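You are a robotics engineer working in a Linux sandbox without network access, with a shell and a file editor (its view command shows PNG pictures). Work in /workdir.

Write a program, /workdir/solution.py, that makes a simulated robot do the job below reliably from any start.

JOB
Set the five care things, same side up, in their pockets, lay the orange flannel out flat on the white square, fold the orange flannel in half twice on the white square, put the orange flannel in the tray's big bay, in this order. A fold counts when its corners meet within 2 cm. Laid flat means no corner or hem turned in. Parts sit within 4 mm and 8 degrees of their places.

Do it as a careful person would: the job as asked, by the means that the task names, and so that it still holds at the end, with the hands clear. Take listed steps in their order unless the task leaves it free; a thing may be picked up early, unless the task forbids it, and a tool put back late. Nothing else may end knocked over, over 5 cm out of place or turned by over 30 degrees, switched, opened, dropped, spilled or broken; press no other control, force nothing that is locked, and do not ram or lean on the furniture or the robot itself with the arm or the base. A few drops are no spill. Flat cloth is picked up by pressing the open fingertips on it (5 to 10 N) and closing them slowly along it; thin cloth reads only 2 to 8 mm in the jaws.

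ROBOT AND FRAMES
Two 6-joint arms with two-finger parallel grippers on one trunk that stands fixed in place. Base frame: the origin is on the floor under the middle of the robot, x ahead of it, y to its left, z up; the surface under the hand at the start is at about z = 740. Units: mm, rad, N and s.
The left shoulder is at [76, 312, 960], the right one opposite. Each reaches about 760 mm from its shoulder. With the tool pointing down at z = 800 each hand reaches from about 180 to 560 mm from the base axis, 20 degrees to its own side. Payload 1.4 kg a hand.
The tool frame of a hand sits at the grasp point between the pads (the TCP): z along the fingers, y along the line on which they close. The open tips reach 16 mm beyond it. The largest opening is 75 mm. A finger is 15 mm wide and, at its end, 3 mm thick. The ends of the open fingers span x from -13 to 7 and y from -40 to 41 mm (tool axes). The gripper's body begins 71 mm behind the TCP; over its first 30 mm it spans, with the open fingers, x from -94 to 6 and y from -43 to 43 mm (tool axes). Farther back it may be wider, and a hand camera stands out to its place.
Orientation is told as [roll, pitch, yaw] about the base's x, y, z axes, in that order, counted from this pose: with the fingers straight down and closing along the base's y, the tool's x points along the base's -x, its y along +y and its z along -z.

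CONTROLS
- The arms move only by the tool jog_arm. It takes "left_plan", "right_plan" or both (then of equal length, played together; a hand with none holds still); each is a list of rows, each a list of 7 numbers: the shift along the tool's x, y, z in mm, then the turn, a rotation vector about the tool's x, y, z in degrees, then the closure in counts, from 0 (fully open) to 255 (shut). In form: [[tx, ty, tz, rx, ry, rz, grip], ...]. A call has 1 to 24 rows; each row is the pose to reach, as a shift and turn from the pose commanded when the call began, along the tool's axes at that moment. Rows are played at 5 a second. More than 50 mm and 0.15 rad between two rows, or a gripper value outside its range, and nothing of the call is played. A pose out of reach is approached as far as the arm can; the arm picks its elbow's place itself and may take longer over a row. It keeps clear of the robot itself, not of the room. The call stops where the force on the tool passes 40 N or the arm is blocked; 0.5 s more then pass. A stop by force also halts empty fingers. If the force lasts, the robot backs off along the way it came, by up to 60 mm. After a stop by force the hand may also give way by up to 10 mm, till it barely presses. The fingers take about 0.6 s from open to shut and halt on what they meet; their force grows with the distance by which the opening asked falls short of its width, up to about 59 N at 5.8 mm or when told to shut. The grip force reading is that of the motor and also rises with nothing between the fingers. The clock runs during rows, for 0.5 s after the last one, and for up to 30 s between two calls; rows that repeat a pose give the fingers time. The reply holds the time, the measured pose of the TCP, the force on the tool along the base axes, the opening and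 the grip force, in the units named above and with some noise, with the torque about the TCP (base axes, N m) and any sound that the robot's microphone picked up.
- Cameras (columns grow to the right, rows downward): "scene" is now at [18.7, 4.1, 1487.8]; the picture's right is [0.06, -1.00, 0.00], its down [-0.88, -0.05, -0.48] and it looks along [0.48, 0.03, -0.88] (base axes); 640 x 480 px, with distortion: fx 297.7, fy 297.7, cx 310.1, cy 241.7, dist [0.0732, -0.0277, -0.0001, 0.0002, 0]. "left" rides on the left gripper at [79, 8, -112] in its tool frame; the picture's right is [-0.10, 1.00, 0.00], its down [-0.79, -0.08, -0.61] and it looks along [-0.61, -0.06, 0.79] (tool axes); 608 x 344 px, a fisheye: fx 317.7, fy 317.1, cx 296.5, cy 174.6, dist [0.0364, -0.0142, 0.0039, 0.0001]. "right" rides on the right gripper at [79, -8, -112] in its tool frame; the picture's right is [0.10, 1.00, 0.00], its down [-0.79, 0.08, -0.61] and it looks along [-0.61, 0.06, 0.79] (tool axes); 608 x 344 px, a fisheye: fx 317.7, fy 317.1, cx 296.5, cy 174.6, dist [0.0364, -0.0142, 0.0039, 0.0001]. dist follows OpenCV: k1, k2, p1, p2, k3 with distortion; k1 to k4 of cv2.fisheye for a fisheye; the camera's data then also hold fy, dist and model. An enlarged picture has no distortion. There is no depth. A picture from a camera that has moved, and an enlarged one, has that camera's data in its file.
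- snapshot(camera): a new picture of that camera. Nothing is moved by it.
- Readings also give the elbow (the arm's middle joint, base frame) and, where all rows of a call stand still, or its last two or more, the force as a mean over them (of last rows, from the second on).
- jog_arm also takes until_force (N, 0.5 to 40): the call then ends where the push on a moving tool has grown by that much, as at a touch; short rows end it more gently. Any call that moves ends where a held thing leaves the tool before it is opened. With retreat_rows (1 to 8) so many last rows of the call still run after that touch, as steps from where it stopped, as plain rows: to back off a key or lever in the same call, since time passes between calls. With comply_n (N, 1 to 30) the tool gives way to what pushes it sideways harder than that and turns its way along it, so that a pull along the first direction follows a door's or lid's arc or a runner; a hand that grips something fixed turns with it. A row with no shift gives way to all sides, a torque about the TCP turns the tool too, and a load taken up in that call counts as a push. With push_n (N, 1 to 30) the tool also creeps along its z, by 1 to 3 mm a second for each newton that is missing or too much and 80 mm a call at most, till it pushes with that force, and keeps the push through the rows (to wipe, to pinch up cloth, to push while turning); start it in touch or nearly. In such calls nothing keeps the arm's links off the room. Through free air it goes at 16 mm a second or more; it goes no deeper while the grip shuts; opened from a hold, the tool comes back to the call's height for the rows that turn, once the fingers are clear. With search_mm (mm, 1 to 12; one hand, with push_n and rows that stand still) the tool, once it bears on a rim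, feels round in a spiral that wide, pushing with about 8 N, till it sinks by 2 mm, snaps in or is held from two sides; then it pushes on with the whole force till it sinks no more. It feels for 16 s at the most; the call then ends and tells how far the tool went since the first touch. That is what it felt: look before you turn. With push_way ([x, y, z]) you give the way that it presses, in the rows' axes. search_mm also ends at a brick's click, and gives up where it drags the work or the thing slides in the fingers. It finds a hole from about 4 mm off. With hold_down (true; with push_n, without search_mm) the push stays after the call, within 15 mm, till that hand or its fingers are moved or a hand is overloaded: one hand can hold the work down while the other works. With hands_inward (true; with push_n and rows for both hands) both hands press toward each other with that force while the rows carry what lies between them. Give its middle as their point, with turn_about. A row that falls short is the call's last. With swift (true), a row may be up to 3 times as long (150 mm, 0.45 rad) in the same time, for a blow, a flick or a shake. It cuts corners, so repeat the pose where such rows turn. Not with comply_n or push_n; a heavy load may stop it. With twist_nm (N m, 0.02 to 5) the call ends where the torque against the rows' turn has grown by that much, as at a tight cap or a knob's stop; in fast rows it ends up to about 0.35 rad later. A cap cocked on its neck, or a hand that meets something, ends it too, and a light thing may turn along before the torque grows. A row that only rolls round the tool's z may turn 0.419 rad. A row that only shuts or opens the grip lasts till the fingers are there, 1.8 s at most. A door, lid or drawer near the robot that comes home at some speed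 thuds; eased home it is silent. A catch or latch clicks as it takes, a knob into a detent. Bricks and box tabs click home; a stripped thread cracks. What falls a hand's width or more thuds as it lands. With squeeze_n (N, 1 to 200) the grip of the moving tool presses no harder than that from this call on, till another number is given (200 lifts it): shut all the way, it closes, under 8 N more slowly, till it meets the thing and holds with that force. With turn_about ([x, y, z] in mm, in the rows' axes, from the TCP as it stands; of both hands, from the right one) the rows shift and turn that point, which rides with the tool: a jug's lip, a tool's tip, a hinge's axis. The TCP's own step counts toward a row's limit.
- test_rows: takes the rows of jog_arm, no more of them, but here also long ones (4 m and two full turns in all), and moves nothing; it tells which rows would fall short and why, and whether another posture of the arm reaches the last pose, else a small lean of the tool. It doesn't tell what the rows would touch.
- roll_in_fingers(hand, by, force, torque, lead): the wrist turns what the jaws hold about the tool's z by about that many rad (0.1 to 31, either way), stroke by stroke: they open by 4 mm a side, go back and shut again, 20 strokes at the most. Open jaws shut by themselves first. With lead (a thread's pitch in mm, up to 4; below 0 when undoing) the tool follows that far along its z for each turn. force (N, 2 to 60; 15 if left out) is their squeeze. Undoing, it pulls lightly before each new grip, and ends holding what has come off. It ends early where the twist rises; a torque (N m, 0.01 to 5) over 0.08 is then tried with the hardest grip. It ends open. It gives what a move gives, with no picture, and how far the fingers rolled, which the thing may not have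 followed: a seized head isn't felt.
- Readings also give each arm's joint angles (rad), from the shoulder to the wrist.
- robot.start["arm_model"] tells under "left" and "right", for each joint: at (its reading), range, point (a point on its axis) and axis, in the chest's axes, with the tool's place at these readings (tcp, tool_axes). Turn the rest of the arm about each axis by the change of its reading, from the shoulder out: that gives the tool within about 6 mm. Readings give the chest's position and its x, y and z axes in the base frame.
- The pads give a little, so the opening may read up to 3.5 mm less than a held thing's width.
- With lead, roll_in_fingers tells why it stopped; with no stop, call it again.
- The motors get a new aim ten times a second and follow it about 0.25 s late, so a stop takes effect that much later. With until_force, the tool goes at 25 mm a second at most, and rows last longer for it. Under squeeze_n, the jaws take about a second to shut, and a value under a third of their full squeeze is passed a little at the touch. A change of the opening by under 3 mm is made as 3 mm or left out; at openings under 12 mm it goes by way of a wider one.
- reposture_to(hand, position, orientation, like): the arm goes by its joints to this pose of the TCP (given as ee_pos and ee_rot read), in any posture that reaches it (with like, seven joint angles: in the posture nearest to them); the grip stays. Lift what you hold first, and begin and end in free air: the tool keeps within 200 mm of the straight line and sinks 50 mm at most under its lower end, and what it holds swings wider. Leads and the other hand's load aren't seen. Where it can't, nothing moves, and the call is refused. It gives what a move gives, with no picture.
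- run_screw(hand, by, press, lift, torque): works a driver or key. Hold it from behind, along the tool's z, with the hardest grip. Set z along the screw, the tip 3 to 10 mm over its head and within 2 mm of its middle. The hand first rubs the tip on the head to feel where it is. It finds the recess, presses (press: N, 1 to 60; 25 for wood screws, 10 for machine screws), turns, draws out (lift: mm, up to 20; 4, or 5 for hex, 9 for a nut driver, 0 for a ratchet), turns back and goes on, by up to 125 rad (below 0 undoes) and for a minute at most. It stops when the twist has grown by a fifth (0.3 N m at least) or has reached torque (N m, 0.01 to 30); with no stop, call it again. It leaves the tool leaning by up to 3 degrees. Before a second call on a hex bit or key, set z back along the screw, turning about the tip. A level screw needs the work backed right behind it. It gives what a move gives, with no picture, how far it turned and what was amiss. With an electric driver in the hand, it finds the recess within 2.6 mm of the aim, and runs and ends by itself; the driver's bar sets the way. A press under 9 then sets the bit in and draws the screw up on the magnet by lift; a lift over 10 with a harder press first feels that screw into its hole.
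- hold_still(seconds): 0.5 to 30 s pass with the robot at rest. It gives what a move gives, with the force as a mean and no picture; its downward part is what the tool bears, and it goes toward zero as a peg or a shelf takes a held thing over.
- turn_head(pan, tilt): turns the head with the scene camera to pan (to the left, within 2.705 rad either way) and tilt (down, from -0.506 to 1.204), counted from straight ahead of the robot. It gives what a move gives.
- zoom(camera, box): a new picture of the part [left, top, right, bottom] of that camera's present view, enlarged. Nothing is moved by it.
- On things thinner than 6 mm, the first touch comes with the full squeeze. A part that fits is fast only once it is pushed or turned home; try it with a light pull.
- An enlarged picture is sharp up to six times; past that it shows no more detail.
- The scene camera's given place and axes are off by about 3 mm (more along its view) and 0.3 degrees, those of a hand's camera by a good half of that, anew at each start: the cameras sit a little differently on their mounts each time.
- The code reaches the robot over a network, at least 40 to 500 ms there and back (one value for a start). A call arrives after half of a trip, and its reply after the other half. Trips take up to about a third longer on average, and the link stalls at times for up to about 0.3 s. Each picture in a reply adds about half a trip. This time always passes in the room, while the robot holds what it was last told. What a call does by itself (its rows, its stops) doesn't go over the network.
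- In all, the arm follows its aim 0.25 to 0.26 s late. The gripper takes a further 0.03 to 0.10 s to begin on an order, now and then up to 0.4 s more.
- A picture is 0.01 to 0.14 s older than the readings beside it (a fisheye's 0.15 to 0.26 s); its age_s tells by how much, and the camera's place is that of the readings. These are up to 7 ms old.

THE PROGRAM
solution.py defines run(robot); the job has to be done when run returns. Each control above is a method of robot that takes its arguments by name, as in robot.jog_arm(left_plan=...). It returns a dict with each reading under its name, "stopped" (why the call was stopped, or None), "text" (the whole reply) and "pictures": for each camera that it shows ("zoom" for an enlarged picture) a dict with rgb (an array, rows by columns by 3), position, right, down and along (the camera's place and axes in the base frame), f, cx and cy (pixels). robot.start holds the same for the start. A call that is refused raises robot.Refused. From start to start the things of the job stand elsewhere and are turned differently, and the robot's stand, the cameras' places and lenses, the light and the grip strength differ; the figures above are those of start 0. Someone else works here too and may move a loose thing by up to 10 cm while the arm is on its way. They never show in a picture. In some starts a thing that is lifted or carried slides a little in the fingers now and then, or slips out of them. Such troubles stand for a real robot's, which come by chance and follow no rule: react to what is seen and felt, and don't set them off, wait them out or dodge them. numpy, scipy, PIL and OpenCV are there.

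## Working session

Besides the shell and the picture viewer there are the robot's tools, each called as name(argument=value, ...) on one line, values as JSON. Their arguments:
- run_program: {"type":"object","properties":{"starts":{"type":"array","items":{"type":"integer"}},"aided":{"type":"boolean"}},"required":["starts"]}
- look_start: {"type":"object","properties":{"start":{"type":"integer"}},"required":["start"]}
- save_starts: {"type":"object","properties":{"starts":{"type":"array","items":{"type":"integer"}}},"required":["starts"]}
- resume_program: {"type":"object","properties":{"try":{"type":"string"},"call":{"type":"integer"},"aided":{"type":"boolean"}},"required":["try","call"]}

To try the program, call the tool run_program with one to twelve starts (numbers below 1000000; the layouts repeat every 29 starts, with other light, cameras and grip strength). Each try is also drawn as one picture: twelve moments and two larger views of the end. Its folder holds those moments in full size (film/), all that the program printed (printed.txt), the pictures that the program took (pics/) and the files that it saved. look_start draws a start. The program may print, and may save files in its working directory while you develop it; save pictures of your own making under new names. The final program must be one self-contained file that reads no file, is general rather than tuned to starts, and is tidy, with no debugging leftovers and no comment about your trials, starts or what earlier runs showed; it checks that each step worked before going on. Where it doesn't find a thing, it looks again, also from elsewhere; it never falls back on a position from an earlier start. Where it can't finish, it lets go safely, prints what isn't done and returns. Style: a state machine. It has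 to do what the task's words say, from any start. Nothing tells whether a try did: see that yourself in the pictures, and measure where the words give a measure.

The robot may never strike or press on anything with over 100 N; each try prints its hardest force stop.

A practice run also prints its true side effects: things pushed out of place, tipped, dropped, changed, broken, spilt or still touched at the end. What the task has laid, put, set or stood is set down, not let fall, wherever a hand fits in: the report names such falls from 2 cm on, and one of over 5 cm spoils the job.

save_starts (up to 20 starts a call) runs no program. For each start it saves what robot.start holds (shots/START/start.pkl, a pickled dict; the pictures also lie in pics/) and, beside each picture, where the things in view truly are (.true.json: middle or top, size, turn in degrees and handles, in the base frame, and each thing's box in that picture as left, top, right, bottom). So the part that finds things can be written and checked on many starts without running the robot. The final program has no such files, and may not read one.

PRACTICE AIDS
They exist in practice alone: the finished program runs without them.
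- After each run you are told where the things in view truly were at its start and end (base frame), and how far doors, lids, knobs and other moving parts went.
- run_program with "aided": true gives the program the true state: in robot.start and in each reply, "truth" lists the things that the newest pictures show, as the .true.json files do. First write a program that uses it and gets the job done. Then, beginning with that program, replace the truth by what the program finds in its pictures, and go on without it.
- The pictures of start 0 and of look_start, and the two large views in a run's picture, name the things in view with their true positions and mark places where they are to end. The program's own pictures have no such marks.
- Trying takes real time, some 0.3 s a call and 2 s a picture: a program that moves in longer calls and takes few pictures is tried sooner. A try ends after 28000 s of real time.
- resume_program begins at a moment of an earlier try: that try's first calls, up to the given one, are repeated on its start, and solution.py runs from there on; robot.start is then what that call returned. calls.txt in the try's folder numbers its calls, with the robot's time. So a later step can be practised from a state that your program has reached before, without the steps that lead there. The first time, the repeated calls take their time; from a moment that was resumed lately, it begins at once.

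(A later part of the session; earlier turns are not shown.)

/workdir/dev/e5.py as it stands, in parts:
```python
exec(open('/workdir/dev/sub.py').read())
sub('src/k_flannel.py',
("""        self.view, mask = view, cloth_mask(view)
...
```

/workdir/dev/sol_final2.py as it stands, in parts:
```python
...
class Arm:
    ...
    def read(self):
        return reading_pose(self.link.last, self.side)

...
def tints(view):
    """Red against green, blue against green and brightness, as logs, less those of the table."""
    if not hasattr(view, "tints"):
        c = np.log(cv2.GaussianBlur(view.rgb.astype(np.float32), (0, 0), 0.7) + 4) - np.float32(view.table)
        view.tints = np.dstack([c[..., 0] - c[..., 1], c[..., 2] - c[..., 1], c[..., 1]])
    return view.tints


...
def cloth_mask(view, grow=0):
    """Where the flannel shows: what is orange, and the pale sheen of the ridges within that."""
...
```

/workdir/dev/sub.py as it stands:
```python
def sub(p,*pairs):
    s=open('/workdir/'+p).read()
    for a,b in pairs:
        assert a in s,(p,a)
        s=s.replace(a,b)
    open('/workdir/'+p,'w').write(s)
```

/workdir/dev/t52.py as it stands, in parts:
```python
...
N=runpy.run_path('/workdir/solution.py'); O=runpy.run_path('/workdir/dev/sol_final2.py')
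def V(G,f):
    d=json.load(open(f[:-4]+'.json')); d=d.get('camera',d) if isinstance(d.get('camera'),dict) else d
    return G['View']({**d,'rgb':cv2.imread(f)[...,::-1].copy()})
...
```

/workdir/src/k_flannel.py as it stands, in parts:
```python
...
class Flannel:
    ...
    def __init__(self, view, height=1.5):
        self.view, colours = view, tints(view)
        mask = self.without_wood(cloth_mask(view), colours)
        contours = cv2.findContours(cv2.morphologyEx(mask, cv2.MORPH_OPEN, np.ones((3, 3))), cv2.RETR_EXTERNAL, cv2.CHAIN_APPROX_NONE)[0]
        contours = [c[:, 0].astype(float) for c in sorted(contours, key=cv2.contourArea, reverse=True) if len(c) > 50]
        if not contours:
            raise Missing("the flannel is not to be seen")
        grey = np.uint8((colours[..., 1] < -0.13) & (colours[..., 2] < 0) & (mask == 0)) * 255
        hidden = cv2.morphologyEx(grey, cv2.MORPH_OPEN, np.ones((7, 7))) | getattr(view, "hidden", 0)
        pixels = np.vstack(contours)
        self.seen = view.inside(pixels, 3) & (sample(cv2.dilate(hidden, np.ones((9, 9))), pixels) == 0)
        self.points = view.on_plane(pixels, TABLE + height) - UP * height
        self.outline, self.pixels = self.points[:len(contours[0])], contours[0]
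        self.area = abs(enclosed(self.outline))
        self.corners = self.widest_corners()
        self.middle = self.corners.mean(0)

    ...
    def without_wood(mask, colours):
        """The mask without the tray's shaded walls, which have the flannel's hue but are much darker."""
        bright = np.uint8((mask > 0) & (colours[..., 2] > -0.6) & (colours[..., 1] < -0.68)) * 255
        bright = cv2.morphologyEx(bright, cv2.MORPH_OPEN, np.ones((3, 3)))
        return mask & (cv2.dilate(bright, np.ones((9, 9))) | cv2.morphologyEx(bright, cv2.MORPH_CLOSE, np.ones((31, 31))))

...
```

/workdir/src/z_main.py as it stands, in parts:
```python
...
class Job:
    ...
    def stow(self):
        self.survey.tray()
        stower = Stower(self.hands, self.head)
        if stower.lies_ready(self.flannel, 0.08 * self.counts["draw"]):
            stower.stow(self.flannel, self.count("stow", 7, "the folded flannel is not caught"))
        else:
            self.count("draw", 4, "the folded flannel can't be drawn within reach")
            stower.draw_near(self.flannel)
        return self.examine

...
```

View /workdir/v/b.png

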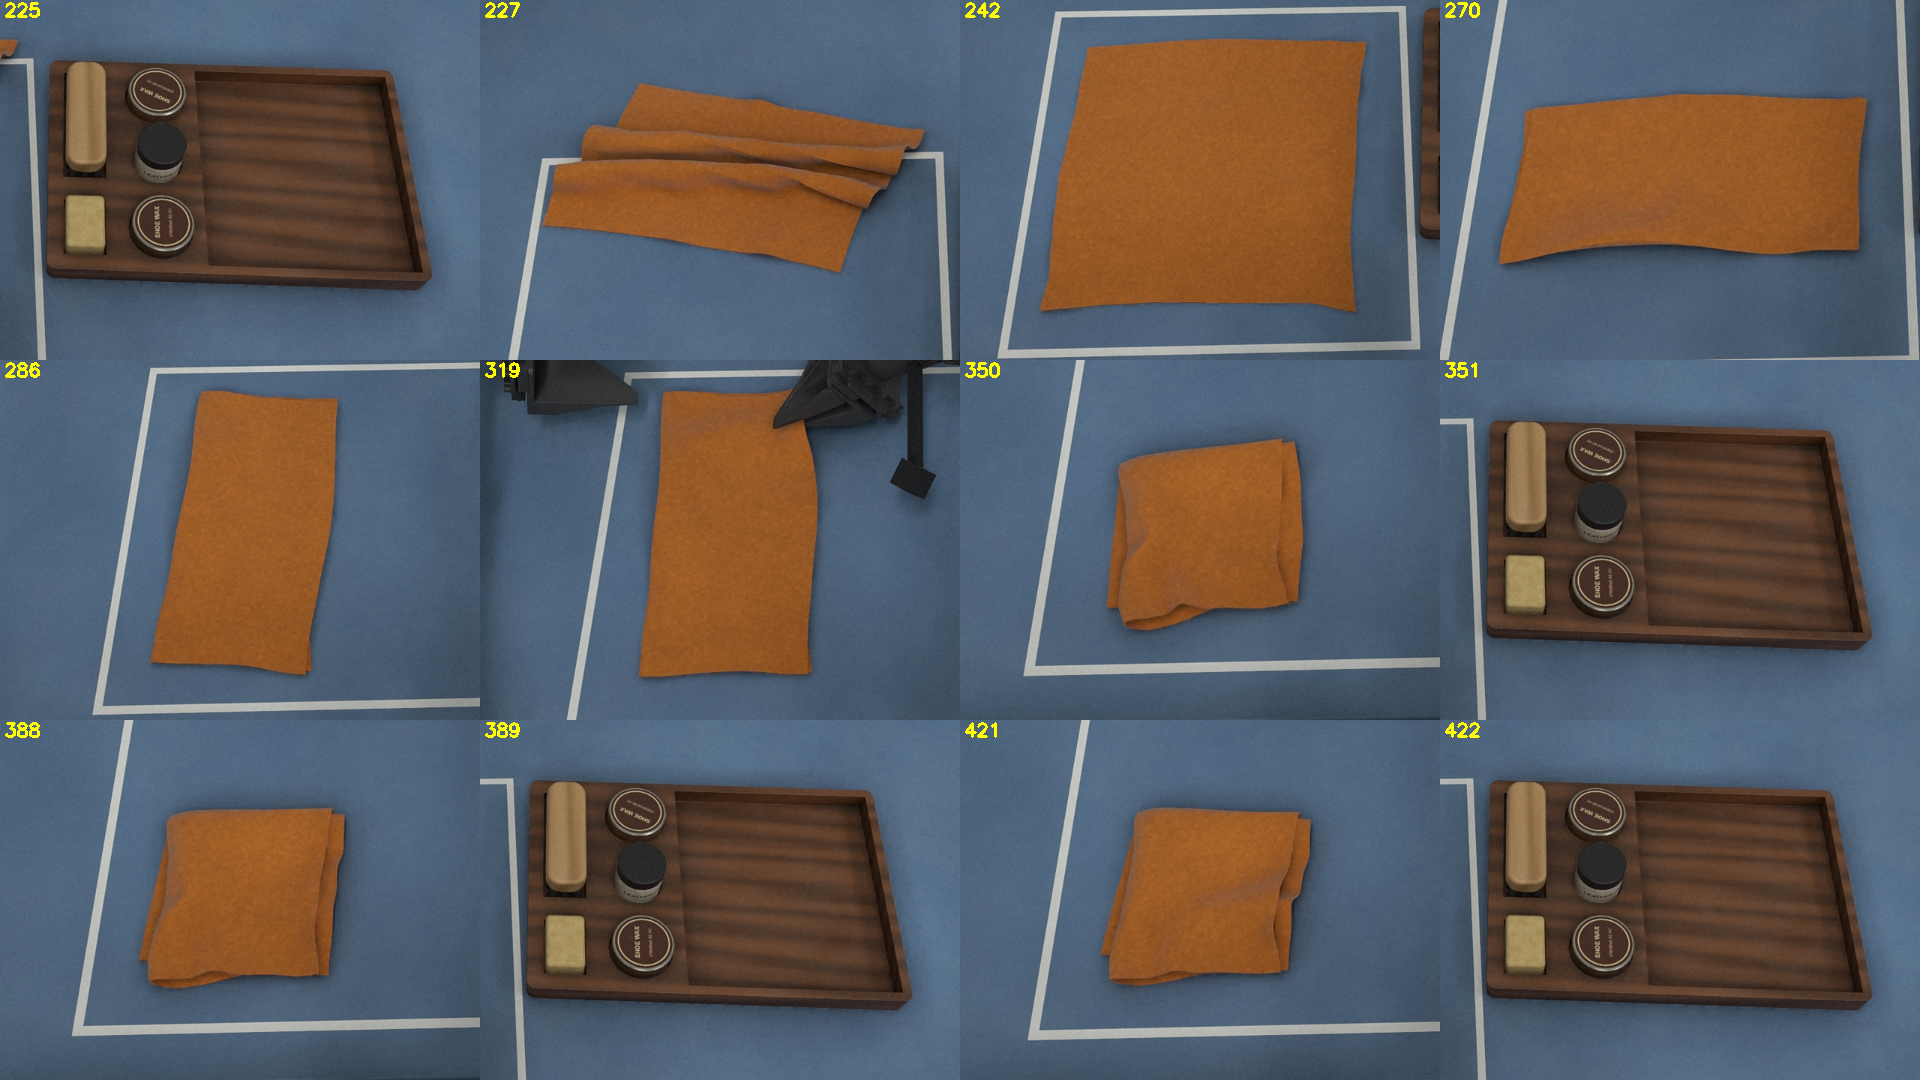

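```bash
cd /workdir && sed -n 2370,2390p solution.py && cat > dev/e6.py <<'EOF'
exec(open('/workdir/dev/sub.py').read())
sub('src/k_flannel.py',
("""        self.view, colours = view, tints(view)
        mask = self.without_wood(cloth_mask(view), colours)
""","""        self.view, colours, mask = view, tints(view), cloth_mask(view)
        if view.model != "fisheye":
            mask = self.without_wood(mask, colours)
"""))
EOF
python3 dev/e6.py; python3 dev/final.py; timeout 60 python3 dev/t54.py | cut -c1-70; cat > dev/t55.py <<'EOF'
exec(open('/workdir/dev/t52.py').read().split('num=')[0])
n=bad=0
for f in sorted(glob.glob('/workdir/runs/169_*/pics/*_left.png')+glob.glob('/workdir/runs/169_*/pics/*_right.png')):
    v=V(N,f); v.table=N['table_colour'](v); r=[]
    for G in (O,N):
        try: r.append(sorted(map(tuple,np.nan_to_num(G['Flannel'](v).points).round(2))))
        except G['Missing']: r.append(None)
    n+=1; bad+=r[0]!=r[1]
    if r[0]!=r[1]: print(f[-14:],v.model,[x and len(x) for x in r])
print(n,bad)
EOF
timeout 100 python3 dev/t55.py; diff dev/sol_final2.py solution.py; python3 -m py_compile solution.py; cp solution.py dev/sol_final3.py
```

```text
        play(self.hands.link, {arm: ([arm.aim] * 12, list(np.linspace(255, counts(60), 12))) for arm in arms})
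        self.hands.lift_off(arms, 55)

    def side_corners(self, arm, near, far):
        """Where the hand's camera sees the two corners at its side of the flannel; None for one that doesn't show."""
        flannel, along = Flannel(arm.picture()), unit(far - near)
        seen = [flannel.corner(corner, sense * along + across(along) * arm.sign, 36) for corner, sense in ((near, -1), (far, 1))]
        return seen

    def unevenness(self, arm, near, far):
        """By how much the flannel's far half is longer than the near one, at the hand that has pinched it up."""
        way = unit(far - near)
        seen = self.side_corners(arm, near + way * 22, far - way * 22)
        lengths = [104.0 if corner is None else abs((corner - arm.tip) @ way) for corner in seen]
        return lengths[1] - lengths[0]

    def holding(self, arm, point, height, yaw, tilt, lean=0.0):
        """A hand's pose on the ridge. It leans as told, or by more if its reach demands that."""
        tools = [fingertips(point, height + self.floor[arm], yaw, tilt, lean + math.copysign(more, lean))
                 for more in np.arange(0, 0.6, 0.04)]
        return next((tool for tool in tools if arm.comfortable(tool)), tools[0])
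2922 lines; longest 153
537 on tray True out [0. 0. 0.] tray [ 426.1 -209. ] 86.93 [('eraser',
547 on tray True out [0. 0. 0.] tray [ 426. -209.] 86.95 [('eraser', T
557 on tray True out [0. 0. 0.] tray [ 425.9 -209. ] 86.95 [('eraser',
567 on tray True out [0. 0. 0.] tray [ 425.9 -209. ] 86.93 [('eraser',
66 0
1929c1929,1931
<         self.view, mask = view, cloth_mask(view)
---
>         self.view, colours, mask = view, tints(view), cloth_mask(view)
>         if view.model != "fisheye":
>             mask = self.without_wood(mask, colours)
1931c1933
<         contours = sorted((c[:, 0].astype(float) for c in contours if len(c) > 50), key=len, reverse=True)
---
>         contours = [c[:, 0].astype(float) for c in sorted(contours, key=cv2.contourArea, reverse=True) if len(c) > 50]
1934d1935
<         colours = tints(view)
1943a1945,1951
> 
>     @staticmethod
>     def without_wood(mask, colours):
>         """The mask without the tray's shaded walls, which have the flannel's hue but are much darker."""
>         bright = np.uint8((mask > 0) & (colours[..., 2] > -0.6) & (colours[..., 1] < -0.68)) * 255
>         bright = cv2.morphologyEx(bright, cv2.MORPH_OPEN, np.ones((3, 3)))
>         return mask & (cv2.dilate(bright, np.ones((9, 9))) | cv2.morphologyEx(bright, cv2.MORPH_CLOSE, np.ones((31, 31))))
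```

```bash
cd /workdir && sed -i 's/self.count("stow", 7,/self.count("stow", 10,/' src/z_main.py && python3 dev/final.py && python3 -c "
import runpy; print(runpy.run_path('solution.py')['run'])" && grep -n -i -E "FILM|note\(|stage\(|truly\(|truth|pickle|open\(|imread|imwrite|#D|trial|earlier run" solution.py; grep -n '"stow", ' solution.py; tail -8 solution.py; cp solution.py dev/sol_final4.py
```

```text
2922 lines; longest 153
<function run at 0x7f93a75cafc0>
2897:            stower.stow(self.flannel, self.count("stow", 10, "the folded flannel is not caught"))
    def finish(self):
        if np.linalg.norm(self.drawn) > 45:
            raise Stuck("no hand gets at the tray")
        print("The job is done.")


def run(robot):
    Job(robot).run()
```

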